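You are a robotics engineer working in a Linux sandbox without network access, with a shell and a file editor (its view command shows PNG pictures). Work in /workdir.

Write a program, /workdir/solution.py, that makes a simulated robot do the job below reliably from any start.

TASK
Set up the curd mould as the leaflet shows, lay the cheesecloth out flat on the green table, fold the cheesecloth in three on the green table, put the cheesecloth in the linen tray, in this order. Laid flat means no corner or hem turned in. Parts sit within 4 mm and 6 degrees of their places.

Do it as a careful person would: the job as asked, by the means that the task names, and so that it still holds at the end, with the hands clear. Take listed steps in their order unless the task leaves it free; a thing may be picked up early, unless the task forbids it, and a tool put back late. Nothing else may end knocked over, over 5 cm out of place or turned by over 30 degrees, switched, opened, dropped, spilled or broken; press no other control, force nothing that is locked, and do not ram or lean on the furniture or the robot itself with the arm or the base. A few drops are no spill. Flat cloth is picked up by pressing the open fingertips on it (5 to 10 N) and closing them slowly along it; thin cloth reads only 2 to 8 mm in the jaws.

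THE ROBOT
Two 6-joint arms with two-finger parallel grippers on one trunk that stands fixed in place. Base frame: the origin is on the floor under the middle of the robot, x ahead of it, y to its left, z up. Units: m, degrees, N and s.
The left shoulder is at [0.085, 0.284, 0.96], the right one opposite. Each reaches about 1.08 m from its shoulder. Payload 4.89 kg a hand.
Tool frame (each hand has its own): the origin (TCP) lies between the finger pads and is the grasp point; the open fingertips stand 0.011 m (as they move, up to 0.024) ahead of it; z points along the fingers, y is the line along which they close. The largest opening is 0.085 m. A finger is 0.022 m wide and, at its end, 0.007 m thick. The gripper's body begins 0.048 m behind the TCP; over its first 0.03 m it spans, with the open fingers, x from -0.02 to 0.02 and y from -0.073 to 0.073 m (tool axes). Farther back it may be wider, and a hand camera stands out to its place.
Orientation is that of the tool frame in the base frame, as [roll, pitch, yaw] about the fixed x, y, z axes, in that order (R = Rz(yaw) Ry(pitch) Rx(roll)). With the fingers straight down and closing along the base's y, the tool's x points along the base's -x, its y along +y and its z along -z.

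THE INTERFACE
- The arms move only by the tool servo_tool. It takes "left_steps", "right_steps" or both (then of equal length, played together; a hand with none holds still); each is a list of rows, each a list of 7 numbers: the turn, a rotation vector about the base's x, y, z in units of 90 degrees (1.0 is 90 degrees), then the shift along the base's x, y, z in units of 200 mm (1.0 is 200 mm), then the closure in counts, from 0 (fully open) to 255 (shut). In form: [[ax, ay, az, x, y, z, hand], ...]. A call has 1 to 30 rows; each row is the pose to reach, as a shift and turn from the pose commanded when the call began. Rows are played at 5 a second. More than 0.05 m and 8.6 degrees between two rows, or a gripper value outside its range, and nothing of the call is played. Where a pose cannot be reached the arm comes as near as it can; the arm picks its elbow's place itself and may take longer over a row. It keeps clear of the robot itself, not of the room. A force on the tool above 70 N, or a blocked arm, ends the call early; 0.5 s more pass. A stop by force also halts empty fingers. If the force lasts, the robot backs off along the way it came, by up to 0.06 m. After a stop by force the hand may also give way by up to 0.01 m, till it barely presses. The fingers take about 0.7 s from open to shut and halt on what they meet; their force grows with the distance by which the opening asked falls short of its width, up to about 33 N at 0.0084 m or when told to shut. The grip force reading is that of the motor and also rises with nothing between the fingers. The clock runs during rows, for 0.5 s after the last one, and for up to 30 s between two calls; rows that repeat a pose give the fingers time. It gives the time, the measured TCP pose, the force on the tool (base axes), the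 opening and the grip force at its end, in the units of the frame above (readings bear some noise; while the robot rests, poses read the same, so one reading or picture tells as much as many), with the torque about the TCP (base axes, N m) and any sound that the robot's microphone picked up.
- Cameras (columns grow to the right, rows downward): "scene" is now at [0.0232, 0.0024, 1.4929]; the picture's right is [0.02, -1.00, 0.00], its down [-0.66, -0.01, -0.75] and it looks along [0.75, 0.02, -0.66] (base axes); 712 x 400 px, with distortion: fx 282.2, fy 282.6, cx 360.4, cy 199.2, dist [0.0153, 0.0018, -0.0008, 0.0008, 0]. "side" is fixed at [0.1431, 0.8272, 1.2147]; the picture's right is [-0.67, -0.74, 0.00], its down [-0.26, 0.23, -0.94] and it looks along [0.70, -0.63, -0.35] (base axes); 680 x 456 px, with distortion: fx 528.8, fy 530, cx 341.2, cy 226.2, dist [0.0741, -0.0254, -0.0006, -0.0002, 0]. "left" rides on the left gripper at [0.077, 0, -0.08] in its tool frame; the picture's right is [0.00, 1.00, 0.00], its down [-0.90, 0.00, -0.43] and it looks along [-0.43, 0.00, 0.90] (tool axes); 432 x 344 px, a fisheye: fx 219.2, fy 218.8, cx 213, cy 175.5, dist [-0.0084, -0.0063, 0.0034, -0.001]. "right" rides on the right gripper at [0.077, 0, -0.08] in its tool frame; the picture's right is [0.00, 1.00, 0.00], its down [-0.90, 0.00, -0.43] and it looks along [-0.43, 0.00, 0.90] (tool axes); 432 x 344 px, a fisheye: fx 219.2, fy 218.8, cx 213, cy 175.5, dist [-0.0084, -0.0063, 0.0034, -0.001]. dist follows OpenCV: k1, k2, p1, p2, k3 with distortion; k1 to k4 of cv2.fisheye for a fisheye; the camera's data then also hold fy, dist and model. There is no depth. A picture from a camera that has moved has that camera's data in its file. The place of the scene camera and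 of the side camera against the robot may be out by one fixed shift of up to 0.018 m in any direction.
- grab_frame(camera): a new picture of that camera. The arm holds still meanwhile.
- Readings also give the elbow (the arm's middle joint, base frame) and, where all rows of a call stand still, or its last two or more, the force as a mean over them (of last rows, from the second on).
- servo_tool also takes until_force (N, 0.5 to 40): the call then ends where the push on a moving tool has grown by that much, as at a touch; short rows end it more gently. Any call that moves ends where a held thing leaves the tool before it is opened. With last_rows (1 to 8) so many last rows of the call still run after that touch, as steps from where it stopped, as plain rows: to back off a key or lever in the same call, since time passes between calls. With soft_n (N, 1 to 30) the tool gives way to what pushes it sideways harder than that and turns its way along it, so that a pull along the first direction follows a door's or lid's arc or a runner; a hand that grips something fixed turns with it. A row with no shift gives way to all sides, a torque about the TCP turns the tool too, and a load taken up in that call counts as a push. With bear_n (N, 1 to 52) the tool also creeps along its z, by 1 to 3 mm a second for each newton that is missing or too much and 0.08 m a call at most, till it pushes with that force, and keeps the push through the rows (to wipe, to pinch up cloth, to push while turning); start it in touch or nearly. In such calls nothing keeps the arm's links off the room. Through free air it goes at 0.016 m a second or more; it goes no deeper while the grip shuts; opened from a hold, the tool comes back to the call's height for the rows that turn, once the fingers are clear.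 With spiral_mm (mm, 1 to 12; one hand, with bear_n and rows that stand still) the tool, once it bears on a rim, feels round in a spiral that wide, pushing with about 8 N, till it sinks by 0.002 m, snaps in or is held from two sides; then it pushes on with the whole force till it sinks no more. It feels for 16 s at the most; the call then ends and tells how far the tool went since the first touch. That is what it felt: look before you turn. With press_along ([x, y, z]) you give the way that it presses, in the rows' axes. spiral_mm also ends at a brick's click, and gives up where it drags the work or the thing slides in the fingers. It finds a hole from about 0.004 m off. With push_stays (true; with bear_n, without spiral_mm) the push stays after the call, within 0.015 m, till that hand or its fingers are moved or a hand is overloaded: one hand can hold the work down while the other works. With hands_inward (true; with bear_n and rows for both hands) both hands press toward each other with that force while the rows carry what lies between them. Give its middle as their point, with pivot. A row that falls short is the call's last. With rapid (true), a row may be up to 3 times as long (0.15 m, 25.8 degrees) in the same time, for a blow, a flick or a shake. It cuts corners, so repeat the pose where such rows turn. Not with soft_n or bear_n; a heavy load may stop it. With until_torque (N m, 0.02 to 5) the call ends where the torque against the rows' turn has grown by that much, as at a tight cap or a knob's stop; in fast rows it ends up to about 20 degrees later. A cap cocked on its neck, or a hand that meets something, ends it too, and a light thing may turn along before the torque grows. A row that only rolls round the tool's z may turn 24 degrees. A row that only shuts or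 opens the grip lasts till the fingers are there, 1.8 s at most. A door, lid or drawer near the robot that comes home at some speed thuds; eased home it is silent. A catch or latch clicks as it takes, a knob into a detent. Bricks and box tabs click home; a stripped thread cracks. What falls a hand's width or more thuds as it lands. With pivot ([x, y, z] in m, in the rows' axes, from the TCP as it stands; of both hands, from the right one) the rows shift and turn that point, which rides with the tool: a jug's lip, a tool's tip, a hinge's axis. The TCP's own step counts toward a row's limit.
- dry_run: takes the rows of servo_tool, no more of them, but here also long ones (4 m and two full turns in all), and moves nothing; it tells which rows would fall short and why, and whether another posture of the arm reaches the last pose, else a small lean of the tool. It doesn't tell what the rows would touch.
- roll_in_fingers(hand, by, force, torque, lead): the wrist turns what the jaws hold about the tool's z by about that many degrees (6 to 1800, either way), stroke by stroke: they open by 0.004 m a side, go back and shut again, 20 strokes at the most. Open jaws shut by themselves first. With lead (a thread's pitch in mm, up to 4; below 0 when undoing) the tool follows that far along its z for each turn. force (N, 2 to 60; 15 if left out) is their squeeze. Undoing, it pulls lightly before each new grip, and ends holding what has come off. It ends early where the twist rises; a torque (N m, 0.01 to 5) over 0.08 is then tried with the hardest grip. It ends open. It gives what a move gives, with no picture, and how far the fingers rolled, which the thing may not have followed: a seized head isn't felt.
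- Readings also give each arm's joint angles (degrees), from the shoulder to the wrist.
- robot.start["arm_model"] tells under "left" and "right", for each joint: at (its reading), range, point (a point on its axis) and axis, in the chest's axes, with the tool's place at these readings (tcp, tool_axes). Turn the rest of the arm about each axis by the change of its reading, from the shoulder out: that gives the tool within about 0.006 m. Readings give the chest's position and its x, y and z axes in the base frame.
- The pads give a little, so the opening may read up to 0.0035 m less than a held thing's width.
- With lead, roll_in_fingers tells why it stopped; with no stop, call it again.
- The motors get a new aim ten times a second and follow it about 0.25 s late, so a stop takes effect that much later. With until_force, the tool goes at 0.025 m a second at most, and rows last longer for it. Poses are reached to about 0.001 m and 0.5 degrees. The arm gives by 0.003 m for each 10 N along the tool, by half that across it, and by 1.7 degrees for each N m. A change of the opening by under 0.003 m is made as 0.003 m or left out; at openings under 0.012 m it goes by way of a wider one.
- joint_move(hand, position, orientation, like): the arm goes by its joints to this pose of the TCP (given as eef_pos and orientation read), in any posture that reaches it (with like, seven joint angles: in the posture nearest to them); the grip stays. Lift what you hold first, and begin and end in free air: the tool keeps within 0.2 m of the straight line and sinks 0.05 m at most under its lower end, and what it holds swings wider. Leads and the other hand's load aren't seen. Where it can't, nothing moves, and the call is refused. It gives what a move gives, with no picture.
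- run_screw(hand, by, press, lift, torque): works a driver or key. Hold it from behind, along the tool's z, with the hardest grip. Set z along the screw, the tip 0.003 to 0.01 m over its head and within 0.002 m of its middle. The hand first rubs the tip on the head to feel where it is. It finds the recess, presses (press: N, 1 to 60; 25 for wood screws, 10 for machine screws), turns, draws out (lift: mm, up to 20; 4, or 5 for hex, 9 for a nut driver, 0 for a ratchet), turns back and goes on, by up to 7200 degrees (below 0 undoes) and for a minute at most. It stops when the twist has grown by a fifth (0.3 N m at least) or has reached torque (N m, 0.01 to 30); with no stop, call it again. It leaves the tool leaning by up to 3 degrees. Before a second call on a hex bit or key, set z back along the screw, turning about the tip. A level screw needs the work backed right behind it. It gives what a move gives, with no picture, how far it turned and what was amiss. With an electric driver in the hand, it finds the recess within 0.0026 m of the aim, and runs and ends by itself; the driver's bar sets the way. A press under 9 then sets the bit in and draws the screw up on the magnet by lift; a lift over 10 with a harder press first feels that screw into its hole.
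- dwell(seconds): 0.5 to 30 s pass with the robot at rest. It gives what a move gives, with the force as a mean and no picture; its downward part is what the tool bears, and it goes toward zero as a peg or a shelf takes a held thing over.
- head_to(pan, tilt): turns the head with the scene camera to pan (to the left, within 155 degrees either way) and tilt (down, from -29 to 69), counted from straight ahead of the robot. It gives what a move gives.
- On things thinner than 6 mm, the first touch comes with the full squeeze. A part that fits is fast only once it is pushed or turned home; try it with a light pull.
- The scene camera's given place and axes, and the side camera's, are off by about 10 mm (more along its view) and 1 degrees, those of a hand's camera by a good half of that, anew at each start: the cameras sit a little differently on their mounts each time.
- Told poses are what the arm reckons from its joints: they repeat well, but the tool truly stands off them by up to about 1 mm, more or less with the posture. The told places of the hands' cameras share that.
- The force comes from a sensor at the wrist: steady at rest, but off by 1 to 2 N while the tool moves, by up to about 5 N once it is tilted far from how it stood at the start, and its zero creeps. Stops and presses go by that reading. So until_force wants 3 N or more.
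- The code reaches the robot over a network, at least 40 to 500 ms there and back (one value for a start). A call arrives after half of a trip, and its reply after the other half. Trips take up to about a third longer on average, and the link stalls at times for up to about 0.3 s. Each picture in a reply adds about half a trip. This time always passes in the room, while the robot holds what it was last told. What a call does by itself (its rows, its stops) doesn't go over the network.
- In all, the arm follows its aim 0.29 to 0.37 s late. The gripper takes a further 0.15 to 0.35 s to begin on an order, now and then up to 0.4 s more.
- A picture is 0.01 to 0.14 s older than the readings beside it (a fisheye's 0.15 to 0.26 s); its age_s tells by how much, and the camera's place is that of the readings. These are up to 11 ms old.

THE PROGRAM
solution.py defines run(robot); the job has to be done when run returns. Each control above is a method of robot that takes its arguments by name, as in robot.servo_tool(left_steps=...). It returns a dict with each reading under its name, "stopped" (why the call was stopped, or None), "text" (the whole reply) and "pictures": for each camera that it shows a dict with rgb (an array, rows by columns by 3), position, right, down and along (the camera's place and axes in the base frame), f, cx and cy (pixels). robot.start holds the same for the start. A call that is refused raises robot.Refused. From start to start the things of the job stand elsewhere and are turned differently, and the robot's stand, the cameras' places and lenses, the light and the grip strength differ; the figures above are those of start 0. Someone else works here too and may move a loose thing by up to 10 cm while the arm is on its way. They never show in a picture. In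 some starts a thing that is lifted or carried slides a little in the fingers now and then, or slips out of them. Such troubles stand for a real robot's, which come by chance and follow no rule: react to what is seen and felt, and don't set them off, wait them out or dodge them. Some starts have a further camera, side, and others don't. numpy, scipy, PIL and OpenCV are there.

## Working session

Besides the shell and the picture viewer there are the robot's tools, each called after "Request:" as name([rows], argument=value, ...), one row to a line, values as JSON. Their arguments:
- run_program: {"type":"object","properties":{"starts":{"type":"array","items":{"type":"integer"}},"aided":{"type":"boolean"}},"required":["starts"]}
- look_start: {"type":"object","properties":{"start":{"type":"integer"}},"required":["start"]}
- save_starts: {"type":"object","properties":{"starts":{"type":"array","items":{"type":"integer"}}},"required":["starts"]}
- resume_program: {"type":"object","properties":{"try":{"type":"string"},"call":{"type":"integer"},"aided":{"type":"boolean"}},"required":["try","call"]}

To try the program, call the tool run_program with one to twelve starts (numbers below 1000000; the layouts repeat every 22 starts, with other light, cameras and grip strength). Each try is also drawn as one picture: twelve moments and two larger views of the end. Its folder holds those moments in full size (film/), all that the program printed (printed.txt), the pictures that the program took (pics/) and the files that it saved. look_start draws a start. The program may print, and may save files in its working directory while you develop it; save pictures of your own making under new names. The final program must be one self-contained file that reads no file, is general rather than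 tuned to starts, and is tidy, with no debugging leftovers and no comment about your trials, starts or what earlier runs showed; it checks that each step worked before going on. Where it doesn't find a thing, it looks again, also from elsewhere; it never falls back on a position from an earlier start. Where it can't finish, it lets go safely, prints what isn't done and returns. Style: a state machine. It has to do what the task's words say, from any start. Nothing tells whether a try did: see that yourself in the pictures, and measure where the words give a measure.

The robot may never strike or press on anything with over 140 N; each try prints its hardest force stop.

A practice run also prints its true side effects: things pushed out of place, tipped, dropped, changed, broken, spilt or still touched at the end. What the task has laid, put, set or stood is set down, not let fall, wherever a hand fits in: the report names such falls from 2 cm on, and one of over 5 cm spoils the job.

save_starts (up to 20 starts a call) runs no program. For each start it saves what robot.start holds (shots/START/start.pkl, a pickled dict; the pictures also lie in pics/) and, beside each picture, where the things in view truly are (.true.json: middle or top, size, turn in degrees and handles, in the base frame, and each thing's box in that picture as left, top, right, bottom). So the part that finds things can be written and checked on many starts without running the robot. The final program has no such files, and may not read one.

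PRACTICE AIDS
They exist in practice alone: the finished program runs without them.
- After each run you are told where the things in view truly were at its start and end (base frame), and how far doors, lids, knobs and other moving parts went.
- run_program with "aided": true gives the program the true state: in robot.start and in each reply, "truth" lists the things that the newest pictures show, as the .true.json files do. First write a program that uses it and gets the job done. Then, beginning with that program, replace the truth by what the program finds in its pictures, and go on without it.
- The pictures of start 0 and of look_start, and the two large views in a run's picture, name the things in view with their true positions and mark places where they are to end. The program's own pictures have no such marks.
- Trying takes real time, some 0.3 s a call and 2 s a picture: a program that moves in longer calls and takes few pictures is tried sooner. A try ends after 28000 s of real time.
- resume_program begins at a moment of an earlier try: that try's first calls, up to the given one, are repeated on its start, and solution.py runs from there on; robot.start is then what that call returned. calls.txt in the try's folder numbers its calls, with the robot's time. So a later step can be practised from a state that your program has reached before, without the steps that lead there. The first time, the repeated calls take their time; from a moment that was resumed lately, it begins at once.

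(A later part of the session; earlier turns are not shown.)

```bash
            elif name == 'grab_frame':
                fn = sorted(f for f in os.listdir('pics') if f.endswith('png'))[-1] if os.path.isdir('pics') else ''
                _PICS.append(fn)
            return o
        return call
_PICS = []
_NAMES = {'board': 'draining board', 'mould': 'white curd mould', 'follower': 'wooden follower', 'tray': 'linen tray'}
def _err(th):
    t = _TRUTH.get(_NAMES[th.kind])
    if not t: return '%s %s seen %.2f' % (th.kind, th.foot, th.seen)
    c = th.placed([0, 0, TOPS[th.kind] / 2])
    return '%s err %s tilt %.1f/%s seen %.2f' % (th.kind, np.round((c - t['centre']) * 1000, 1), th.tilt, t.get('tilt'), th.seen)
def _wrap(cls, name, after=None, before=None):
    f = getattr(cls, name)
    def g(s, *a, **k):
        if before: before(s, *a, **k)
        r = f(s, *a, **k)
        if after: after(s, r, *a, **k)
        return r
    setattr(cls, name, g)
_wrap(Room, 'refit', lambda s, r, *a: note('   refit', _PICS[-1], _err(r)))
_wrap(Room, 'find', lambda s, r, *a: note('   found', _PICS[-1], _err(r)))
_wrap(Room, 'calibrate', lambda s, r, k: note('   calib', _err(s.things[k]), np.degrees(s.mounts[WATCHER[k]][:3]), s.mounts[WATCHER[k]][3:] * 1000, s.level))
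_wrap(Room, 'measure_table', lambda s, r, *a: note('   table', s.edge, s.end, s.lane(), [(x.xy - x.half) for x in s.leaflet[::3]]))
_LOOKS = []; _SUM = []
def _vs(v):
    t = _TRUTH.get('cheesecloth'); k = ''
    if t:
        d = size(np.array(t['own_corners'])[:, :2] - v.xy)
        k = ''.join('c%d' % i for i in np.flatnonzero(d < 0.015))
    return '%s(%.2f,%.2f h%.0f a%.0f l%.2f)' % (k, *v.xy, v.height * 1000, v.angle, v.likeness)
def _look(s, c):
    t = _TRUTH.get('cheesecloth'); n = len(c.sights)
    note('   LOOK', len(_LOOKS), _PICS[-n], 'area %.2f' % (c.area / CLOTH ** 2), c.sides, 'flat', c.lies_flat(), t and (t['lies_open'], t['top_z'], t['own_corners']), *[_vs(v) for v in c.vertices if v.likeness > 0.1])
    _LOOKS.append(dict(pics=_PICS[-n:], truth=t, call=_N[0], room={k: v for k, v in vars(s).items() if k != 'arms'}))
    _SUM.append('%d' % round(100 * c.area / CLOTH ** 2))
    pickle.dump(_plain(_LOOKS), open('looks.pkl', 'wb'))
def _plain(x):
    if isinstance(x, Thing): return ('Thing', x.kind, x.foot.tolist(), x.turn.as_rotvec().tolist())
    if isinstance(x, Solid): return ('Solid', x.xy.tolist(), float(x.top), x.half.tolist())
    if isinstance(x, dict): return {k: _plain(v) for k, v in x.items()}
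    if isinstance(x, list): return [_plain(v) for v in x]
    if isinstance(x, np.ndarray): return ('array', x.tolist())
    if isinstance(x, np.generic): return x.item()
    return x
def _unplain(x):
    if isinstance(x, tuple) and x[0] == 'Thing': return Thing(x[1], x[2], Rot.from_rotvec(x[3]))
    if isinstance(x, tuple) and x[0] == 'Solid': return Solid(*x[1:])
    if isinstance(x, tuple) and x[0] == 'array': return np.array(x[1])
    if isinstance(x, dict): return {k: _unplain(v) for k, v in x.items()}
    if isinstance(x, list): return [_unplain(v) for v in x]
    return x
_wrap(Room, 'look_at_cloth', _look)
def _pinched(s, r, pinches, **k):
    note('   PINCH', r, *['%s %s yaw %.0f lean %.0f %s' % (h, p.pose.tip[:2], p.pose.yaw, size(p.pose.lean), _vs(p.vertex) if p.vertex else '') for h, p in pinches.items()])
    _SUM.append('[' + ' '.join((_vs(p.vertex).split('(')[0] or 'x' if p.vertex else '') + ('+' if h in r else '-') for h, p in pinches.items()) + ']')
    if _LOOKS: _LOOKS[-1]['pinch'] = [[h, p.pose.tip[:2].tolist(), p.inward.tolist(), h in r] for h, p in pinches.items()]; pickle.dump(_plain(_LOOKS), open('looks.pkl', 'wb'))
_wrap(Handler, 'pinch', _pinched)
_wrap(Handler, 'spread', lambda s, r, yaws, away: (note('   SPREAD', r, away, yaws), _SUM.append(('E' if away else 'N') if r else 'fail')))
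_wrap(Handler, 'trail', lambda s, r, h: _SUM.append('T'))
_wrap(Fitter, 'take', lambda s, r, t: _SUM.append(t.kind[0] + ('+' if r else '-')))
_wrap(Fitter, 'set_into', lambda s, r, k: _SUM.append('in' if r else 'NOTIN'))
for _s in [n for n, f in vars(Job).items() if callable(f) and n not in ('__init__', 'run')]:
    _wrap(Job, _s, before=lambda s, *a, _s=_s: note('==', _s))
RESUME = None
def dev_job(robot):
    job = Job(_Robot(robot))
    if RESUME:
        vars(job.room).update(_unplain(RESUME['room'])); _N[0] = RESUME['call']
    return job
def main(job): job.run()
def run(robot):
    job = dev_job(robot)
    try: main(job)
    except Exception as e:
        note(traceback.format_exc()); _SUM.append('EXC ' + repr(e)[:80])
    note('SUM', *_SUM); print(*_SUM, '| done', job.done, 'real %.0f' % (time.time() - _T0))
E
cat > dev/build.py <<'E'
"""build.py [final | extra.py ...] [RUN:look]"""
import sys,glob,pickle
s=''.join(open(f).read()+'\n' for f in sorted(glob.glob('/workdir/dev/src/*.py'))).rstrip()+'\n'
if sys.argv[1:]!=['final']:
    s+=open('/workdir/dev/hooks.py').read()
    for a in sys.argv[1:]:
        if ':' in a:
            r,k=a.split(':'); L=pickle.load(open(f'/workdir/runs/{r}/looks.pkl','rb'))[int(k)]
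            s+='\nRESUME = %r\n'%{'room':L['room'],'call':L['call']}; print('call',L['call'],L['pics'])
        else: s+='\n'+open('/workdir/dev/'+a).read()
compile(s,'solution.py','exec'); open('/workdir/solution.py','w').write(s)
E
cat > dev/x1.py <<'E'
Job.VISITS['check_cloth']=6
E
python dev/build.py x1.py; python - <<'E'
exec(open('/workdir/dev/load.py').read())
p=Pose([.8,.1,.8],130,(10,-20),0.03); q=Pose.of(p.tcp,p.turn,0.03,100); print(q.tip,q.yaw,q.lean)
for y in (-0.15,0,0.13):
  for h in HANDS:
    print(y,h,[(x,(lambda p:p and round(size(p.lean)))(reaching(h,Pose([x,y+SIDE[h]*0.14,z],45)))) for x,z in ((0.9,0.75),(0.98,1.09),(1.02,1.09),(1.02,1.2),(1.06,1.2),(0.54,1.12))])
E
```

```text
[0.8 0.1 0.8] 130.00000000000003 [ 10. -20.]
-0.15 left [(0.9, 8), (0.98, 42), (1.02, 52), (1.02, None), (1.06, None), (0.54, 0)]
-0.15 right [(0.9, 0), (0.98, 24), (1.02, 32), (1.02, 42), (1.06, 52), (0.54, 0)]
0 left [(0.9, 0), (0.98, 30), (1.02, 38), (1.02, 50), (1.06, 60), (0.54, 0)]
0 right [(0.9, 0), (0.98, 30), (1.02, 38), (1.02, 50), (1.06, 60), (0.54, 0)]
0.13 left [(0.9, 0), (0.98, 24), (1.02, 32), (1.02, 42), (1.06, 52), (0.54, 0)]
0.13 right [(0.9, 6), (0.98, 40), (1.02, 50), (1.02, 64), (1.06, None), (0.54, 0)]
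```

Request:
run_program(starts=[0,1,2,3,4,5,6,7,8,9,10,12], aided=true)

```text
start 0: the program ran to its end; ended at 99 s after 55 calls; force stops 0; side effects: none; picture: runs/021_start0/film.png
truly, at the start (base frame, m): draining board middle [0.731, 0.243, 0.753], turned 31.0 degrees; white curd mould middle [0.887, 0.454, 0.769], turned -78.0 degrees; wooden follower middle [0.749, 0.444, 0.762], turned -129.0 degrees; cheesecloth middle [0.844, 0.016, 0.759], its own corners [[0.807, -0.012, 0.741], [0.858, -0.083, 0.742], [0.817, 0.095, 0.758], [0.823, 0.095, 0.741]], 19% lying open; green table top [0.875, 0.05, 0.74], turned -90.0 degrees; cheese tray top [0.825, -0.3, 0.746], turned -90.0 degrees; linen tray middle [0.825, -0.3, 0.755], turned -90.0 degrees; leaflet middle [1.064, 0.48, 0.873], turned -90.0 degrees
truly, at the end (base frame, m): draining board middle [0.731, 0.243, 0.753], turned 31.0 degrees; white curd mould middle [0.732, 0.242, 0.787], turned -81.0 degrees; wooden follower middle [0.745, 0.394, 0.762], turned -126.0 degrees; cheesecloth middle [0.844, 0.016, 0.759], its own corners [[0.807, -0.012, 0.741], [0.858, -0.083, 0.742], [0.817, 0.095, 0.758], [0.823, 0.095, 0.741]], 19% lying open; green table top [0.875, 0.05, 0.74], turned -90.0 degrees; cheese tray top [0.825, -0.3, 0.746], turned -90.0 degrees; leaflet middle [1.064, 0.48, 0.873], turned -90.0 degrees; linen tray middle [0.825, -0.3, 0.755], turned -90.0 degrees
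m+ in f+ EXC Blocked('stopped in row 10 (left hand): the held thing left the tool; the comman | done 0 real 205

start 1: the program ran to its end; ended at 332 s after 175 calls; force stops 0; side effects: none; picture: runs/021_start1/film.png
truly, at the start (base frame, m): draining board middle [0.782, 0.137, 0.753], turned 11.0 degrees; white curd mould middle [0.85, 0.415, 0.769], turned -65.0 degrees; wooden follower middle [0.67, 0.398, 0.762], turned -133.0 degrees; cheesecloth middle [0.842, -0.098, 0.765], its own corners [[0.838, -0.041, 0.744], [0.825, -0.167, 0.742], [0.78, -0.096, 0.745], [0.864, -0.019, 0.741]], 17% lying open; cheese tray top [0.825, -0.45, 0.746], turned -90.0 degrees
truly, at the end (base frame, m): draining board middle [0.782, 0.137, 0.753], turned 11.0 degrees; white curd mould middle [0.783, 0.137, 0.787], turned -67.0 degrees; wooden follower middle [0.783, 0.138, 0.818], turned -132.0 degrees; cheesecloth middle [0.777, -0.114, 0.759], its own corners [[0.802, -0.064, 0.741], [0.742, -0.18, 0.752], [0.683, -0.07, 0.741], [0.827, -0.045, 0.742]], 21% lying open; green table top [0.875, -0.1, 0.74], turned -90.0 degrees; cheese tray top [0.825, -0.45, 0.746], turned -90.0 degrees; linen tray middle [0.825, -0.45, 0.755], turned -90.0 degrees
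Not done: the cheesecloth laid flat
Not done: the cheesecloth folded in three
Not done: the cheesecloth in the tray
m+ in f+ in 15 [x- x-] 16 [x-] 18 [x-] 18 [x-] 20 [x-] 20 [x- x-] | done 1 real 1121

start 2: the program ran to its end; ended at 149 s after 77 calls; force stops 0; side effects: yd cheese cloth is still touched; picture: runs/021_start2/film.png
truly, at the start (base frame, m): draining board middle [0.836, 0.204, 0.753], turned 157.0 degrees; white curd mould middle [0.814, 0.483, 0.769], turned -85.0 degrees; wooden follower middle [0.728, 0.359, 0.762], turned 10.0 degrees; cheesecloth middle [0.866, -0.111, 0.763], its own corners [[0.818, -0.105, 0.741], [0.893, -0.189, 0.744], [0.837, -0.107, 0.785], [0.871, -0.017, 0.741]], 18% lying open; green table top [0.875, -0.05, 0.74], turned -90.0 degrees; cheese tray top [0.825, -0.4, 0.746], turned -90.0 degrees
truly, at the end (base frame, m): draining board middle [0.836, 0.204, 0.753], turned 157.0 degrees; white curd mould middle [0.838, 0.204, 0.787], turned -89.0 degrees; wooden follower middle [0.838, 0.204, 0.818], turned 9.0 degrees; cheesecloth middle [0.865, -0.113, 0.76], its own corners [[0.809, -0.111, 0.741], [0.847, -0.201, 0.741], [0.833, -0.101, 0.775], [0.865, -0.02, 0.741]], 20% lying open; green table top [0.875, -0.05, 0.74], turned -90.0 degrees; cheese tray top [0.825, -0.4, 0.746], turned -90.0 degrees; linen tray middle [0.825, -0.4, 0.755], turned -90.0 degrees
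m+ in f+ in 16 [x- x-] EXC Blocked('out of reach') | done 1 real 317

start 3: the program ran to its end; ended at 208 s after 129 calls; force stops 0; side effects: none; picture: runs/021_start3/film.png
truly, at the start (base frame, m): draining board middle [0.822, 0.184, 0.753], turned 149.0 degrees; white curd mould middle [0.838, 0.501, 0.769], turned 128.0 degrees; wooden follower middle [0.851, 0.351, 0.762], turned 136.0 degrees; cheesecloth middle [0.88, -0.06, 0.767], its own corners [[0.822, -0.033, 0.746], [0.853, -0.125, 0.741], [0.807, -0.036, 0.767], [0.928, 0.02, 0.741]], 18% lying open; green table top [0.875, -0.05, 0.74], turned -90.0 degrees; cheese tray top [0.825, -0.4, 0.746], turned -90.0 degrees; leaflet middle [1.043, 0.362, 0.873], turned -89.0 degrees
truly, at the end (base frame, m): draining board middle [0.822, 0.184, 0.753], turned 149.0 degrees; white curd mould middle [0.822, 0.185, 0.787], turned 129.0 degrees; wooden follower middle [0.822, 0.186, 0.818], turned 136.0 degrees; cheesecloth middle [0.917, -0.016, 0.758], its own corners [[0.848, 0.021, 0.752], [0.874, -0.094, 0.741], [0.828, 0.013, 0.759], [0.949, 0.07, 0.741]], 24% lying open; green table top [0.875, -0.05, 0.74], turned -90.0 degrees; cheese tray top [0.825, -0.4, 0.746], turned -90.0 degrees; linen tray middle [0.825, -0.4, 0.755], turned -90.0 degrees; leaflet middle [1.043, 0.362, 0.873], turned -89.0 degrees
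m+ in f+ in 17 [x-] 20 [x-] 22 [x-] 22 [x-] EXC Blocked('out of reach') | done 1 real 626

start 4: the program ran to its end; ended at 292 s after 168 calls; force stops 0; side effects: none; picture: runs/021_start4/film.png
truly, at the start (base frame, m): draining board middle [0.828, 0.323, 0.753], turned -127.0 degrees; white curd mould middle [0.892, 0.504, 0.769], turned 167.0 degrees; wooden follower middle [0.745, 0.538, 0.762], turned 129.0 degrees; cheesecloth middle [0.856, 0.017, 0.767], its own corners [[0.807, 0.03, 0.741], [0.848, -0.06, 0.742], [0.791, -0.009, 0.766], [0.813, 0.089, 0.742]], 19% lying open; green table top [0.875, 0.05, 0.74], turned -90.0 degrees; cheese tray top [0.825, -0.3, 0.746], turned -90.0 degrees; linen tray middle [0.825, -0.3, 0.755], turned -90.0 degrees
truly, at the end (base frame, m): draining board middle [0.828, 0.323, 0.753], turned -127.0 degrees; white curd mould middle [0.829, 0.322, 0.787], turned 162.0 degrees; wooden follower middle [0.831, 0.322, 0.818], turned 129.0 degrees; cheesecloth middle [0.813, 0.059, 0.756], its own corners [[0.749, 0.058, 0.741], [0.739, -0.02, 0.747], [0.741, 0.013, 0.751], [0.777, 0.126, 0.741]], 21% lying open; green table top [0.875, 0.05, 0.74], turned -90.0 degrees; cheese tray top [0.825, -0.3, 0.746], turned -90.0 degrees; linen tray middle [0.825, -0.3, 0.755], turned -90.0 degrees
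Not done: the cheesecloth laid flat
Not done: the cheesecloth folded in three
Not done: the cheesecloth in the tray
m+ in f+ in 18 [x-] 18 [x-] 19 [x-] 19 [x- x-] 16 [x-] 18 [x- x-] | done 1 real 1022

start 5: the program ran to its end; ended at 286 s after 165 calls; force stops 0; side effects: none; picture: runs/021_start5/film.png
truly, at the start (base frame, m): draining board middle [0.855, 0.275, 0.753], turned -90.0 degrees; white curd mould middle [0.823, 0.419, 0.769], turned 2.0 degrees; wooden follower middle [0.686, 0.178, 0.762], turned 131.0 degrees; cheesecloth middle [0.798, 0.008, 0.762], its own corners [[0.741, 0.0, 0.746], [0.82, -0.087, 0.741], [0.773, 0.079, 0.784], [0.753, 0.078, 0.741]], 22% lying open; green table top [0.875, 0.0, 0.74], turned -90.0 degrees; cheese tray top [0.825, -0.35, 0.746], turned -90.0 degrees
truly, at the end (base frame, m): draining board middle [0.855, 0.275, 0.753], turned -90.0 degrees; white curd mould middle [0.857, 0.275, 0.787], turned -1.0 degrees; wooden follower middle [0.858, 0.275, 0.818], turned 130.0 degrees; cheesecloth middle [0.795, -0.012, 0.756], its own corners [[0.724, -0.008, 0.762], [0.824, -0.132, 0.741], [0.87, 0.087, 0.766], [0.751, 0.021, 0.741]], 30% lying open; green table top [0.875, 0.0, 0.74], turned -90.0 degrees; cheese tray top [0.825, -0.35, 0.746], turned -90.0 degrees; linen tray middle [0.825, -0.35, 0.755], turned -90.0 degrees
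Not done: the cheesecloth laid flat
Not done: the cheesecloth folded in three
Not done: the cheesecloth in the tray
m+ in f+ in 19 [x- x-] 18 [x-] 25 [x- x-] 25 [x-] 26 [x-] 26 [x- x-] | done 1 real 956

start 6: the program ran to its end; ended at 268 s after 176 calls; force stops 0; side effects: yd cheese cloth is still touched; picture: runs/021_start6/film.png
truly, at the start (base frame, m): draining board middle [0.82, 0.232, 0.753], turned 97.0 degrees; white curd mould middle [0.868, 0.405, 0.769], turned 63.0 degrees; wooden follower middle [0.722, 0.391, 0.762], turned 154.0 degrees; cheesecloth middle [0.903, -0.052, 0.77], its own corners [[0.861, -0.022, 0.741], [0.869, -0.131, 0.741], [0.837, -0.041, 0.765], [0.945, 0.034, 0.74]], 19% lying open; green table top [0.875, 0.0, 0.74], turned -90.0 degrees; cheese tray top [0.825, -0.35, 0.746], turned -90.0 degrees; linen tray middle [0.825, -0.35, 0.755], turned -90.0 degrees
truly, at the end (base frame, m): draining board middle [0.821, 0.232, 0.753], turned 97.0 degrees; white curd mould middle [0.821, 0.232, 0.787], turned 66.0 degrees; wooden follower middle [0.821, 0.23, 0.818], turned 154.0 degrees; cheesecloth middle [0.899, -0.055, 0.757], its own corners [[0.86, -0.009, 0.752], [0.862, -0.143, 0.741], [0.847, -0.061, 0.761], [0.924, 0.003, 0.741]], 20% lying open; green table top [0.875, 0.0, 0.74], turned -90.0 degrees; cheese tray top [0.825, -0.35, 0.746], turned -90.0 degrees; linen tray middle [0.825, -0.35, 0.755], turned -90.0 degrees; enamel bowl middle [1.075, -0.57, 0.767], turned -90.0 degrees
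m+ NOTIN m+ NOTIN m+ in f+ in 18 [x-] 17 [x- x-] EXC Blocked('out of reach') | done 1 real 666

start 7: the program ran to its end; ended at 310 s after 168 calls; force stops 0; side effects: none; picture: runs/021_start7/film.png
truly, at the start (base frame, m): draining board middle [0.801, 0.2, 0.753], turned 104.0 degrees; white curd mould middle [0.894, 0.427, 0.769], turned -74.0 degrees; wooden follower middle [0.703, 0.457, 0.762], turned -18.0 degrees; cheesecloth middle [0.809, -0.016, 0.765], its own corners [[0.764, 0.0, 0.741], [0.803, -0.107, 0.741], [0.758, 0.011, 0.766], [0.833, 0.073, 0.741]], 17% lying open; cheese tray top [0.825, -0.35, 0.746], turned -90.0 degrees; linen tray middle [0.825, -0.35, 0.755], turned -90.0 degrees
truly, at the end (base frame, m): draining board middle [0.801, 0.2, 0.753], turned 104.0 degrees; white curd mould middle [0.801, 0.2, 0.787], turned -73.0 degrees; wooden follower middle [0.801, 0.2, 0.818], turned -16.0 degrees; cheesecloth middle [0.788, -0.022, 0.753], its own corners [[0.731, -0.022, 0.741], [0.773, -0.14, 0.74], [0.745, 0.05, 0.741], [0.838, 0.082, 0.741]], 28% lying open; green table top [0.875, 0.0, 0.74], turned -90.0 degrees; cheese tray top [0.825, -0.35, 0.746], turned -90.0 degrees; linen tray middle [0.825, -0.35, 0.755], turned -90.0 degrees
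Not done: the cheesecloth laid flat
Not done: the cheesecloth folded in three
Not done: the cheesecloth in the tray
m+ in f- f+ in 16 [x- x-] 15 [x-] 16 [c3-] 18 [c3- x-] 26 [c3- x-] 24 [x- x-] | done 1 real 1003

start 8: the program ran to its end; ended at 280 s after 161 calls; force stops 0; side effects: none; picture: runs/021_start8/film.png
truly, at the start (base frame, m): draining board middle [0.773, 0.402, 0.753], turned 50.0 degrees; white curd mould middle [0.832, 0.68, 0.769], turned -151.0 degrees; wooden follower middle [0.691, 0.604, 0.762], turned -159.0 degrees; cheesecloth middle [0.807, 0.15, 0.766], its own corners [[0.764, 0.149, 0.75], [0.845, 0.08, 0.741], [0.748, 0.16, 0.762], [0.753, 0.228, 0.741]], 17% lying open; green table top [0.875, 0.2, 0.74], turned -90.0 degrees; cheese tray top [0.825, -0.15, 0.746], turned -90.0 degrees; linen tray middle [0.825, -0.15, 0.755], turned -90.0 degrees
truly, at the end (base frame, m): draining board middle [0.773, 0.402, 0.753], turned 50.0 degrees; white curd mould middle [0.775, 0.401, 0.787], turned -155.0 degrees; wooden follower middle [0.775, 0.402, 0.818], turned -159.0 degrees; cheesecloth middle [0.784, 0.131, 0.754], its own corners [[0.73, 0.137, 0.756], [0.817, 0.052, 0.747], [0.731, 0.183, 0.758], [0.772, 0.224, 0.74]], 19% lying open; green table top [0.875, 0.2, 0.74], turned -90.0 degrees; cheese tray top [0.825, -0.15, 0.746], turned -90.0 degrees
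Not done: the cheesecloth laid flat
Not done: the cheesecloth folded in three
Not done: the cheesecloth in the tray
m+ in f+ in 16 [x-] 16 [x- x-] 17 [x-] 17 [x- x-] 17 [x-] 18 [x-] | done 1 real 960

start 9: the program ran to its end; ended at 153 s after 93 calls; force stops 0; side effects: none; picture: runs/021_start9/film.png
truly, at the start (base frame, m): draining board middle [0.734, 0.157, 0.753], turned 156.0 degrees; white curd mould middle [0.868, 0.35, 0.769], turned -110.0 degrees; wooden follower middle [0.68, 0.341, 0.762], turned 108.0 degrees; cheesecloth middle [0.815, -0.152, 0.762], its own corners [[0.777, -0.109, 0.741], [0.793, -0.23, 0.741], [0.79, -0.097, 0.766], [0.82, -0.076, 0.742]], 17% lying open; green table top [0.875, -0.1, 0.74], turned -90.0 degrees; cheese tray top [0.825, -0.45, 0.746], turned -90.0 degrees; linen tray middle [0.825, -0.45, 0.755], turned -90.0 degrees
truly, at the end (base frame, m): draining board middle [0.734, 0.157, 0.753], turned 156.0 degrees; white curd mould middle [0.735, 0.157, 0.787], turned -113.0 degrees; wooden follower middle [0.735, 0.157, 0.818], turned 108.0 degrees; cheesecloth middle [0.813, -0.144, 0.758], its own corners [[0.77, -0.104, 0.741], [0.744, -0.208, 0.741], [0.827, -0.073, 0.773], [0.858, -0.092, 0.74]], 18% lying open; green table top [0.875, -0.1, 0.74], turned -90.0 degrees; cheese tray top [0.825, -0.45, 0.746], turned -90.0 degrees; linen tray middle [0.825, -0.45, 0.755], turned -90.0 degrees; leaflet middle [1.045, 0.301, 0.873], turned -91.0 degrees
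m+ in f+ in 16 [x- x-] EXC Blocked('out of reach') | done 1 real 339

start 10: the program ran to its end; ended at 293 s after 161 calls; force stops 0; side effects: none; picture: runs/021_start10/film.png
truly, at the start (base frame, m): draining board middle [0.76, 0.181, 0.753], turned 87.0 degrees; white curd mould middle [0.833, 0.452, 0.769], turned 98.0 degrees; wooden follower middle [0.691, 0.371, 0.762], turned 96.0 degrees; cheesecloth middle [0.851, 0.013, 0.765], its own corners [[0.804, 0.02, 0.743], [0.867, -0.08, 0.743], [0.795, 0.008, 0.757], [0.838, 0.106, 0.741]], 18% lying open; green table top [0.875, 0.0, 0.74], turned -90.0 degrees; cheese tray top [0.825, -0.35, 0.746], turned -90.0 degrees; linen tray middle [0.825, -0.35, 0.755], turned -90.0 degrees
truly, at the end (base frame, m): draining board middle [0.76, 0.181, 0.753], turned 87.0 degrees; white curd mould middle [0.76, 0.181, 0.787], turned 94.0 degrees; wooden follower middle [0.759, 0.18, 0.818], turned 95.0 degrees; cheesecloth middle [0.872, 0.044, 0.758], its own corners [[0.796, 0.045, 0.741], [0.808, -0.043, 0.741], [0.842, 0.072, 0.758], [0.877, 0.125, 0.741]], 22% lying open; green table top [0.875, 0.0, 0.74], turned -90.0 degrees; cheese tray top [0.825, -0.35, 0.746], turned -90.0 degrees; linen tray middle [0.825, -0.35, 0.755], turned -90.0 degrees
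Not done: the cheesecloth laid flat
Not done: the cheesecloth folded in three
Not done: the cheesecloth in the tray
m+ in f+ in 17 [x-] 20 [x- x-] 20 [x- x-] 23 [x- x-] 21 [x-] 21 [x-] | done 1 real 912

start 12: the program ran to its end; ended at 369 s after 201 calls; force stops 0; side effects: none; picture: runs/021_start12/film.png
truly, at the start (base frame, m): draining board middle [0.868, 0.191, 0.753], turned 169.0 degrees; white curd mould middle [0.681, 0.229, 0.769], turned -74.0 degrees; wooden follower middle [0.771, 0.368, 0.762], turned -155.0 degrees; cheesecloth middle [0.822, -0.112, 0.758], its own corners [[0.761, -0.142, 0.741], [0.81, -0.218, 0.741], [0.831, -0.026, 0.761], [0.809, -0.027, 0.741]], 22% lying open; green table top [0.875, -0.1, 0.74], turned -90.0 degrees; cheese tray top [0.825, -0.45, 0.746], turned -90.0 degrees
truly, at the end (base frame, m): draining board middle [0.868, 0.191, 0.753], turned 169.0 degrees; white curd mould middle [0.868, 0.192, 0.787], turned -72.0 degrees; wooden follower middle [0.869, 0.193, 0.818], turned -155.0 degrees; cheesecloth middle [0.806, -0.118, 0.756], its own corners [[0.721, -0.105, 0.741], [0.757, -0.176, 0.741], [0.865, -0.052, 0.754], [0.805, -0.056, 0.741]], 23% lying open; green table top [0.875, -0.1, 0.74], turned -90.0 degrees; cheese tray top [0.825, -0.45, 0.746], turned -90.0 degrees; linen tray middle [0.825, -0.45, 0.755], turned -90.0 degrees
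Not done: the cheesecloth laid flat
Not done: the cheesecloth folded in three
Not done: the cheesecloth in the tray
m+ NOTIN m+ in f+ in 20 [x- x-] 19 [x-] 19 [x- x-] 19 [x-] 19 [x-] 20 [x-] | done 1 real 1161
```

```bash
cd /workdir; grep -A14 "== trail" runs/021_start7/log.txt | cut -c1-210 | head -32; grep -h "calib\|table" runs/021_start*/log.txt | cut -c1-170 | head -14; tail -22 runs/021_start2/log.txt | head -10 | cut -c1-250
```

```text
== trail
#95 t=174 r=413 n10  R [0.5599, -0.3998, 1.0439] F[0.5, 1.1, -0.7] w0.0852 g0 
#96 t=177 r=417 n8  L [0.829, 0.0728, 0.8337] F[-0.1, -0.1, 0.2] w0.0617 g0 
#97 t=178 r=421 n3  L [0.8288, 0.0722, 0.7762] F[0.0, 0.2, 0.0] w0.0617 g0 
#98 t=180 r=430 n5 bear_n L [0.8285, 0.0723, 0.7627] F[0.1, 0.1, 0.1] w0.0619 g0 
#99 t=182 r=439 n5 bear_n L [0.8294, 0.0715, 0.7585] F[-0.3, -0.4, 7.3] w0.0624 g2 
#100 t=184 r=453 n8 bear_n L [0.848, 0.0475, 0.765] F[-0.7, 2.2, 8.3] w0.0048 g10 
#101 t=186 r=467 n4  L [0.8472, 0.0472, 0.7846] F[0.3, -0.3, -0.1] w0.0043 g10 
   PINCH [] left [0.829 0.072] yaw 36 lean 0 (0.81,0.10 h10 a86 l0.15)
#102 t=190 r=484 n9  L [0.8473, 0.0472, 0.8743] F[0.2, 0.0, -0.3] w0.0547 g0 
== check_cloth
#103 t=193 r=491 n12  L [0.8842, 0.0489, 0.9345] F[0.3, 0.2, 0.6] w0.0852 g0 R [0.8869, -0.1719, 0.9329] F[0.2, 0.2, -0.3] w0.0852 g0 
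#106 t=197 r=502 n7  L [0.707, 0.0481, 0.934] F[-0.1, 0.0, -0.4] w0.0852 g0 R [0.7072, -0.1719, 0.9349] F[0.4, 0.4, -0.5] w0.0852 g0 
#109 t=200 r=513 n6  L [0.7776, 0.049, 1.0537] F[-0.1, 0.1, 0.3] w0.0852 g0 R [0.7769, -0.1717, 1.0535] F[-0.4, 0.5, -0.5] w0.0852 g0 
   LOOK 2 128_left.png area 0.16 [0.211 0.125] flat False (0.19, 0.793, [[0.757, 0.001, 0.741], [0.776, -0.059, 0.741], [0.794, 0.033, 0.741], [0.864, 0.098, 0.741]])
== trail
#112 t=204 r=524 n10  R [0.5596, -0.4003, 1.0445] F[-0.3, 0.6, -0.6] w0.0852 g0 
#113 t=206 r=528 n7  L [0.8529, 0.0706, 0.834] F[0.1, 0.3, 0.2] w0.0617 g0 
#114 t=208 r=533 n3  L [0.8523, 0.0712, 0.7762] F[0.0, 0.4, 0.4] w0.0617 g0 
#115 t=210 r=544 n5 bear_n L [0.8527, 0.0711, 0.7657] F[-0.1, 0.1, 0.5] w0.0617 g0 
#116 t=212 r=556 n5 bear_n L [0.8522, 0.0707, 0.7597] F[-1.5, 0.3, 6.7] w0.0624 g2 
#117 t=215 r=581 n8 bear_n L [0.8429, 0.0424, 0.7658] F[-0.8, 2.8, 10.8] w0.0029 g11 
#118 t=216 r=591 n4  L [0.8418, 0.042, 0.7848] F[0.0, 0.3, 0.0] w0.0024 g10 
   PINCH [] left [0.852 0.071] yaw -19 lean 0 c3(0.86,0.10 h0 a65 l0.10)
#119 t=220 r=602 n9  L [0.8419, 0.042, 0.8747] F[-0.2, 0.3, -0.1] w0.0545 g0 
== check_cloth
#120 t=224 r=609 n12  L [0.8848, 0.0493, 0.934] F[-0.2, 0.5, 0.1] w0.0852 g0 R [0.887, -0.1722, 0.9345] F[-0.1, 0.2, -0.5] w0.0852 g0 
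#123 t=229 r=618 n7  L [0.7072, 0.0487, 0.9342] F[-0.2, 0.2, 0.3] w0.0852 g0 R [0.7068, -0.1713, 0.9339] F[0.4, 0.0, 0.3] w0.0852 g0 
#126 t=232 r=626 n6  L [0.7774, 0.0487, 1.0538] F[-0.8, 0.3, 0.3] w0.0852 g0 R [0.7768, -0.1714, 1.0537] F[-0.3, 0.3, -0.3] w0.0852 g0 
   LOOK 3 148_left.png area 0.18 [0.175 0.153] flat False (0.2, 0.791, [[0.756, 0.0, 0.741], [0.776, -0.059, 0.741], [0.771, 0.039, 0.744], [0.863, 0.093, 0.741]]) c3(0.86,0.09 h0 a96 l0.55) (0.82,-0.09 h18 a10
   calib tray err [-1.8 -0.4  0.5] tilt 0.0/0 seen 0.98 [-0.337  0.131  0.061] [ 1.666  0.593 -0.387] 0.7405000721942552
   calib board err [-0.6 -0.3  0.5] tilt 0.0/0 seen 1.00 [-0.035  0.073 -0.001] [ 1.404 -4.581  0.462] 0.7405000721942552
   table 0.5800000000000002 0.7242021786271051 (np.float64(-0.19374066885695357), np.float64(0.15266680581129205)) [array([0.964, 0.268])]
   calib tray err [-0.3  1.3  0.6] tilt 0.0/0 seen 0.88 [-0.009 -0.429 -0.655] [ 5.443 -1.517  2.027] 0.7405999999999999
   calib board err [-0.1  0.6  0.6] tilt 0.0/0 seen 0.95 [0.153 0.586 0.42 ] [ -1.382   3.639 -15.762] 0.7405999999999999
   table 0.5800000000000002 0.5724260212237546 (np.float64(-0.342664172897487), np.float64(0.060968611055616545)) [array([0.937, 0.056])]
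   calib tray err [ 0.5 -0.6  0.1] tilt 0.0/0 seen 0.99 [-0.253  0.151 -0.219] [ 1.84   0.576 12.538] 0.7401000721942552
   calib board err [-0.1 -0.7  0.1] tilt 0.0/0 seen 0.95 [-0.014  0.613 -0.285] [ 0.373 -1.264 -7.441] 0.7401000721942552
   table 0.5800000000000002 0.671071662601243 (np.float64(-0.24466928858001413), np.float64(0.11181219862393)) [array([0.97 , 0.212])]
   calib tray err [-0.7  1.7  0.6] tilt 0.0/0 seen 0.84 [-0.197  0.419  0.521] [ 1.2    9.518 -0.828] 0.7406000721942552
   calib board err [-0.9  0.7  0.6] tilt 0.0/0 seen 1.00 [-0.18  -0.035 -0.287] [-7.382  4.765  3.542] 0.7406000721942552
   table 0.5800000000000002 0.5757279391277916 (np.float64(-0.3424326539158791), np.float64(0.11477323453187968)) [array([0.967, 0.108])]
   calib tray err [0.3 0.5 0.1] tilt 0.0/0 seen 0.99 [ 0.15   0.123 -0.102] [ 4.523 -0.999  4.359] 0.7401000721942552
   calib board err [ 0.7 -0.1  0.1] tilt 0.0/0 seen 1.00 [ 0.45  -0.101  0.26 ] [ -0.786   3.276 -15.056] 0.7401000721942552
         ~~~~^^^^^
  File "solution.py", line 1258, in main
    def main(job): job.run()
                   ~~~~~~~^^
  File "solution.py", line 1164, in run
    state = getattr(self, state)()
  File "solution.py", line 1204, in g
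    r = f(s, *a, **k)
  File "solution.py", line 1139, in spread
    self.handler.let_go(HANDS)
```

```bash
cd /workdir; grep -B8 "Traceback" runs/021_start2/log.txt | cut -c1-250; echo; sed -n '/== fit_part/,/== check_mould/p' runs/021_start6/log.txt | cut -c1-170 | head -48; echo; grep -B7 Traceback runs/021_start0/log.txt | cut -c1-300;  grep -h "table" runs/021_start*/log.txt | sed 's/np.float64//g' | cut -c1-170
```

```text
#71 t=134 r=234 n17  L [0.8482, -0.0294, 0.8332] F[0.1, -0.2, -0.3] w0.0627 g0 R [0.8555, -0.1887, 0.8343] F[0.4, -0.2, -0.2] w0.0620 g0 
#72 t=136 r=239 n3  L [0.8477, -0.03, 0.7769] F[-0.2, -0.3, 0.5] w0.0627 g0 R [0.8552, -0.1886, 0.7751] F[0.1, 0.4, 0.5] w0.0620 g0 
#73 t=138 r=249 n5 bear_n L [0.848, -0.0299, 0.7629] F[0.0, -0.2, 1.3] w0.0634 g0 R [0.8552, -0.1887, 0.7611] F[0.3, 0.3, 0.4] w0.0620 g0 
#74 t=140 r=265 n5 bear_n L [0.8487, -0.0303, 0.7604] F[-0.1, -1.2, 6.1] w0.0611 g1 R [0.8557, -0.1885, 0.7591] F[-1.4, -0.1, 7.5] w0.0627 g2 
#75 t=143 r=282 n8 bear_n L [0.8616, -0.047, 0.7662] F[-1.5, 1.2, 12.7] w0.0125 g1 R [0.8344, -0.1932, 0.7653] F[2.1, -0.3, 13.0] w0.0139 g1 
#76 t=145 r=299 n4  L [0.8604, -0.0463, 0.7839] F[-0.3, -0.5, -0.5] w0.0026 g30 R [0.8325, -0.1937, 0.7822] F[0.8, 0.3, -0.4] w0.0020 g29 
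   PINCH [] left [ 0.848 -0.03 ] yaw 40 lean 0 (0.83,-0.01 h22 a82 l0.50) right [ 0.856 -0.188] yaw 102 lean 0 (0.89,-0.19 h10 a88 l0.10)
#77 t=149 r=317 n9  L [0.8604, -0.0463, 0.7838] F[-0.6, -0.7, -0.3] w0.0548 g0 R [0.8322, -0.1938, 0.8123] F[0.2, 1.0, -0.3] w0.0551 g0 
Traceback (most recent call last):

== fit_part
#34 t=60 r=110 n5  L [0.8695, 0.3603, 0.8442] F[0.1, -0.2, 0.2] w0.0853 g0 
   refit 044_left.png mould err [-0.5 -0.6 -0.3] tilt 0.0/0 seen 0.85
#36 t=63 r=114 n2  L [0.8695, 0.3605, 0.8442] F[-0.1, -0.2, 0.4] w0.0345 g0 
#37 t=65 r=117 n9 until_force L [0.8685, 0.3595, 0.8048] F[0.1, -0.2, 0.4] w0.0345 g0 
#38 t=68 r=121 n5  L [0.8686, 0.3596, 0.8037] F[-0.1, 0.4, 0.6] w0.0060 g20 
#39 t=69 r=124 n3  L [0.8692, 0.3605, 0.8164] F[-0.2, -0.3, -2.4] w0.0060 g19 
#40 t=72 r=129 n12  L [0.8203, 0.1865, 0.8406] F[0.3, 0.9, -2.6] w0.0060 g19 
   refit 052_left.png mould err [-1.4 -1.   1.4] tilt 10.7/7 seen 0.19
   refit 052_left.png board err [ 0.1 -1.4 -0.3] tilt 0.0/0 seen 0.60
#42 t=74 r=134 n1  L [0.8216, 0.1878, 0.8356] F[-0.1, -0.7, -2.6] w0.0060 g19 
#43 t=75 r=137 n8 until_force L [0.8212, 0.1874, 0.83] F[-0.1, 0.4, -2.7] w0.0060 g20 stopped in row 5 (left hand): the force on the tool changed by as much as was asked;
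#44 t=76 r=139 n3  L [0.8199, 0.1871, 0.8406] F[0.0, 0.1, -2.8] w0.0060 g19 
   refit 056_left.png mould err [-2.3 -4.2  5. ] tilt 1.2/7 seen 0.56
   refit 056_left.png board err [ 0.4 -1.1 -0.3] tilt 0.0/0 seen 0.63
#46 t=78 r=144 n3  L [0.8247, 0.1942, 0.8411] F[-0.1, 0.0, -2.4] w0.0060 g20 
   refit 059_left.png mould err [-1.5 -3.5  5. ] tilt 0.7/8 seen 0.62
   refit 059_left.png board err [ 0.3 -0.9 -0.3] tilt 0.0/0 seen 0.64
#48 t=80 r=148 n1  L [0.8237, 0.193, 0.8353] F[0.3, 0.2, -1.8] w0.0060 g19 
#49 t=81 r=151 n8 until_force L [0.8237, 0.1929, 0.8335] F[-0.4, 0.6, -2.2] w0.0060 g19 stopped in row 3 (left hand): the force on the tool changed by as much as was aske
#50 t=82 r=153 n3  L [0.8238, 0.194, 0.8401] F[0.0, -0.3, -2.9] w0.0060 g19 
   refit 063_left.png mould err [-2.4 -3.9  6.8] tilt 0.6/7 seen 0.46
   refit 063_left.png board err [ 0.6 -0.7 -0.3] tilt 0.0/0 seen 0.64
#52 t=83 r=156 n1  L [0.8251, 0.1934, 0.8343] F[-1.3, -1.9, 1.4] w0.0060 g19 
#53 t=84 r=159 n8 until_force L [0.8251, 0.1942, 0.8338] F[-0.2, -0.3, -2.3] w0.0060 g20 stopped in row 3 (left hand): the force on the tool changed by as much as was ask
#54 t=86 r=161 n3  L [0.8253, 0.1939, 0.8391] F[-0.2, -0.2, -2.3] w0.0060 g19 
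   refit 068_left.png mould err [-6.2 -9.3 10. ] tilt 1.6/8 seen 0.05
   refit 068_left.png board err [ 0.8 -0.3 -0.3] tilt 0.0/0 seen 0.65
#56 t=87 r=165 n1  L [0.8253, 0.1935, 0.8331] F[-0.6, 0.1, -1.9] w0.0060 g20 
#57 t=88 r=167 n7 until_force L [0.8251, 0.194, 0.8304] F[-0.3, 0.2, -2.2] w0.0060 g19 stopped in row 4 (left hand): the force on the tool changed by as much as was asked
#58 t=90 r=170 n3  L [0.8256, 0.195, 0.8391] F[0.0, 0.1, -2.6] w0.0060 g19 
   refit 073_left.png mould err [-2.6 -4.3  4.8] tilt 5.0/8 seen 0.50
   refit 073_left.png board err [-0.3 -1.  -0.3] tilt 0.0/0 seen 0.65
#60 t=91 r=174 n1  L [0.8281, 0.1965, 0.8368] F[-0.4, -0.1, -1.9] w0.0060 g19 
#61 t=92 r=176 n7 until_force L [0.8282, 0.1967, 0.8357] F[-0.2, 0.3, -2.7] w0.0060 g20 stopped in row 3 (left hand): the force on the tool changed by as much as was aske
#62 t=96 r=181 n12  L [0.8762, 0.3695, 0.8173] F[0.0, -0.7, -2.4] w0.0060 g20 
#63 t=97 r=184 n6 until_force L [0.8763, 0.3701, 0.811] F[0.2, 0.0, -1.9] w0.0060 g19 stopped in row 4 (left hand): the force on the tool changed by as much as was asked;
#64 t=100 r=188 n8  L [0.8759, 0.3698, 0.8708] F[0.2, -0.3, -1.1] w0.0312 g0 
== check_mould
== fit_part
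#69 t=107 r=201 n5  L [0.8728, 0.3671, 0.8442] F[-0.5, 0.0, 0.1] w0.0853 g0 
   refit 086_left.png mould err [ 0.  -0.7 -0.3] tilt 0.0/0 seen 0.87
#71 t=109 r=205 n2  L [0.8728, 0.3671, 0.8439] F[0.0, 0.1, 0.2] w0.0340 g0 
#72 t=111 r=208 n8 until_force L [0.8737, 0.3679, 0.8043] F[-0.2, 0.2, 0.3] w0.0340 g0 
#73 t=113 r=211 n5  L [0.8735, 0.3669, 0.804] F[-0.1, 0.5, 0.3] w0.0065 g20 
#74 t=115 r=214 n3  L [0.8726, 0.3676, 0.8163] F[-0.2, 0.3, -2.9] w0.0065 g19 
#75 t=118 r=221 n13  L [0.8208, 0.1878, 0.8411] F[0.3, -0.1, -2.6] w0.0065 g19 
   refit 094_left.png mould err [-2.4 -0.3  3.6] tilt 14.7/7 seen 0.17

#49 t=88 r=188 n4  L [0.7483, 0.4441, 0.8229] F[0.1, -0.9, 1.2] w0.0853 g0 
   refit 063_left.png follower err [-1.1  0.4  1. ] tilt 0.0/0 seen 0.89
#51 t=90 r=193 n2  L [0.7485, 0.4441, 0.8231] F[-0.4, 0.0, 0.5] w0.0548 g0 
#52 t=93 r=196 n9 until_force L [0.7483, 0.444, 0.7826] F[-0.2, -0.1, 0.8] w0.0548 g0 
#53 t=95 r=199 n5  L [0.7486, 0.4436, 0.7814] F[0.3, -0.7, 0.6] w0.0255 g32 
#54 t=96 r=201 n3  L [0.7483, 0.4433, 0.7943] F[0.1, 0.0, -0.6] w0.0255 g33 
#55 t=99 r=205 n17  L [0.7426, 0.3688, 0.8492] F[-0.5, -0.2, 0.5] w0.0000 g24 stopped in row 10 (left hand): the held thing left the tool; the commanded pose is now the measured one
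Traceback (most recent call last):
```

```bash
cd /workdir; for s in 1 2 3 4 5 7 8 9 10 12; do echo "-- $s"; sed -n '/== fit_part/,/== check_cloth/p' runs/021_start$s/log.txt | grep "refit\|found" | sed 's/ *refit //; s/_left.png//' | tr '\n' ';' | sed 's/  */ /g; s/seen //g; s/err //g; s/tilt //g' | cut -c1-900; echo; done | head -12
```

```text
-- 1
044 mould [-0.1 -0.2 0.6] 0.0/0 0.90;052 mould [-3.2 -3.4 8.5] 7.6/1 0.46;052 board [0.7 0.5 0.6] 0.0/0 0.60;056 mould [-5.4 -6.4 11. ] 0.6/8 0.05;056 board [0.3 0.4 0.6] 0.0/0 0.63;061 mould [-2.3 -2.5 4.3] 2.1/8 0.49;061 board [0.6 0.5 0.6] 0.0/0 0.64;066 mould [-0.1 -0.1 0.8] 10.4/9 0.63;066 board [0.5 0.6 0.6] 0.0/0 0.63;073 board [0.1 0.7 0.6] 0.0/0 0.88;073 mould [-0.1 0.8 0.6] 0.0/0 1.00; found 075 follower [0.7 0.4 1.1] 0.0/0 1.00;078 follower [0.3 0.8 1.1] 0.0/0 0.95;085 follower [-8.6 6.2 10.7] 8.0/0 0.26;085 mould [-0.5 0.9 0.6] 0.0/0 0.67;092 board [0.2 0.5 0.6] 0.0/0 0.88;092 mould [-0. 0.7 0.6] 0.0/0 1.00;

-- 2
044 mould [ 0.2 -1.2 0.1] 0.0/0 0.91;052 mould [ 0.6 -0.3 -0.5] 3.1/1 0.60;052 board [0.7 0.3 0.1] 0.0/0 0.64;059 board [0.4 0.4 0.1] 0.0/0 0.78;059 mould [ 0.6 -0. 0.1] 0.0/0 1.00; found 061 follower [ 0.1 -0.8 0.6] 0.0/0 1.00;064 follower [-0. -0.8 0.6] 0.0/0 0.97;072 follower [-0.4 1.4 -1. ] 1.7/1 0.17;072 mould [0.4 0.1 0.1] 0.0/0 0.69;078 board [ 0.5 -0.1 0.1] 0.0/0 0.78;078 mould [ 0.8 -0.5 0.1] 0.0/0 1.00;

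-- 3
043 mould [1. 0.6 0.2] 0.0/0 0.84;052 mould [-2.4 -0.9 4.5] 8.5/1 0.03;052 board [0.3 0.8 0.2] 0.0/0 0.69;058 board [-0.1 1.4 0.2] 0.0/0 0.76;058 mould [0.2 1.3 0.2] 0.0/0 1.00; found 060 follower [0.8 1.9 0.7] 0.0/0 1.00;063 follower [1.5 1.1 0.7] 0.0/0 0.95;070 follower [-11.1 -0.6 0.1] 0.4/0 0.09;070 mould [-0.2 0.5 0.2] 0.0/0 0.75;077 board [0. 1.5 0.2] 0.0/0 0.76;077 mould [0.2 1.3 0.2] 0.0/0 1.00;

-- 4
044 mould [-0. -0.6 0.3] 0.0/0 0.87;052 mould [-4.5 -5.1 17.3] 6.7/1 0.24;052 board [ 0.4 -0.8 0.3] 0.0/0 0.69;056 mould [ 0.8 -0.6 0.7] 3.6/1 0.72;056 board [0.8 0.3 0.3] 0.0/0 0.69;063 board [ 0.8 -0.7 0.3] 0.0/0 0.75;063 mould [ 1.5 -0.6 0.3] 0.0/0 1.00; found 065 follower [ 0. -0.8 0.8] 0.0/0 1.00;068 follower [-0.9 -0.9 0.8] 0.0/0 0.95;076 follower [-4.5 0.4 1.1] 0.3/0 0.06;076 mould [ 1.3 -0.5 0.3] 0.0/0 0.75;082 board [ 0.3 -0.6 0.3] 0.0/0 0.74;082 mould [ 1. -0.3 0.3] 0.0/0 1.00;
```

```bash
cd /workdir; python - <<'E'
import cv2,numpy as np
fs=['6/pics/052','1/pics/052','3/pics/052','4/pics/052','1/pics/085','3/pics/070']
T=[cv2.resize(cv2.imread(f'runs/021_start{f}_left.png')[20:330,90:400],None,fx=1.8,fy=1.8,interpolation=cv2.INTER_CUBIC) for f in fs]
cv2.imwrite('v/a.png',np.vstack([np.hstack(T[:3]),np.hstack(T[3:])]))
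E
```

```text
(no output)
```

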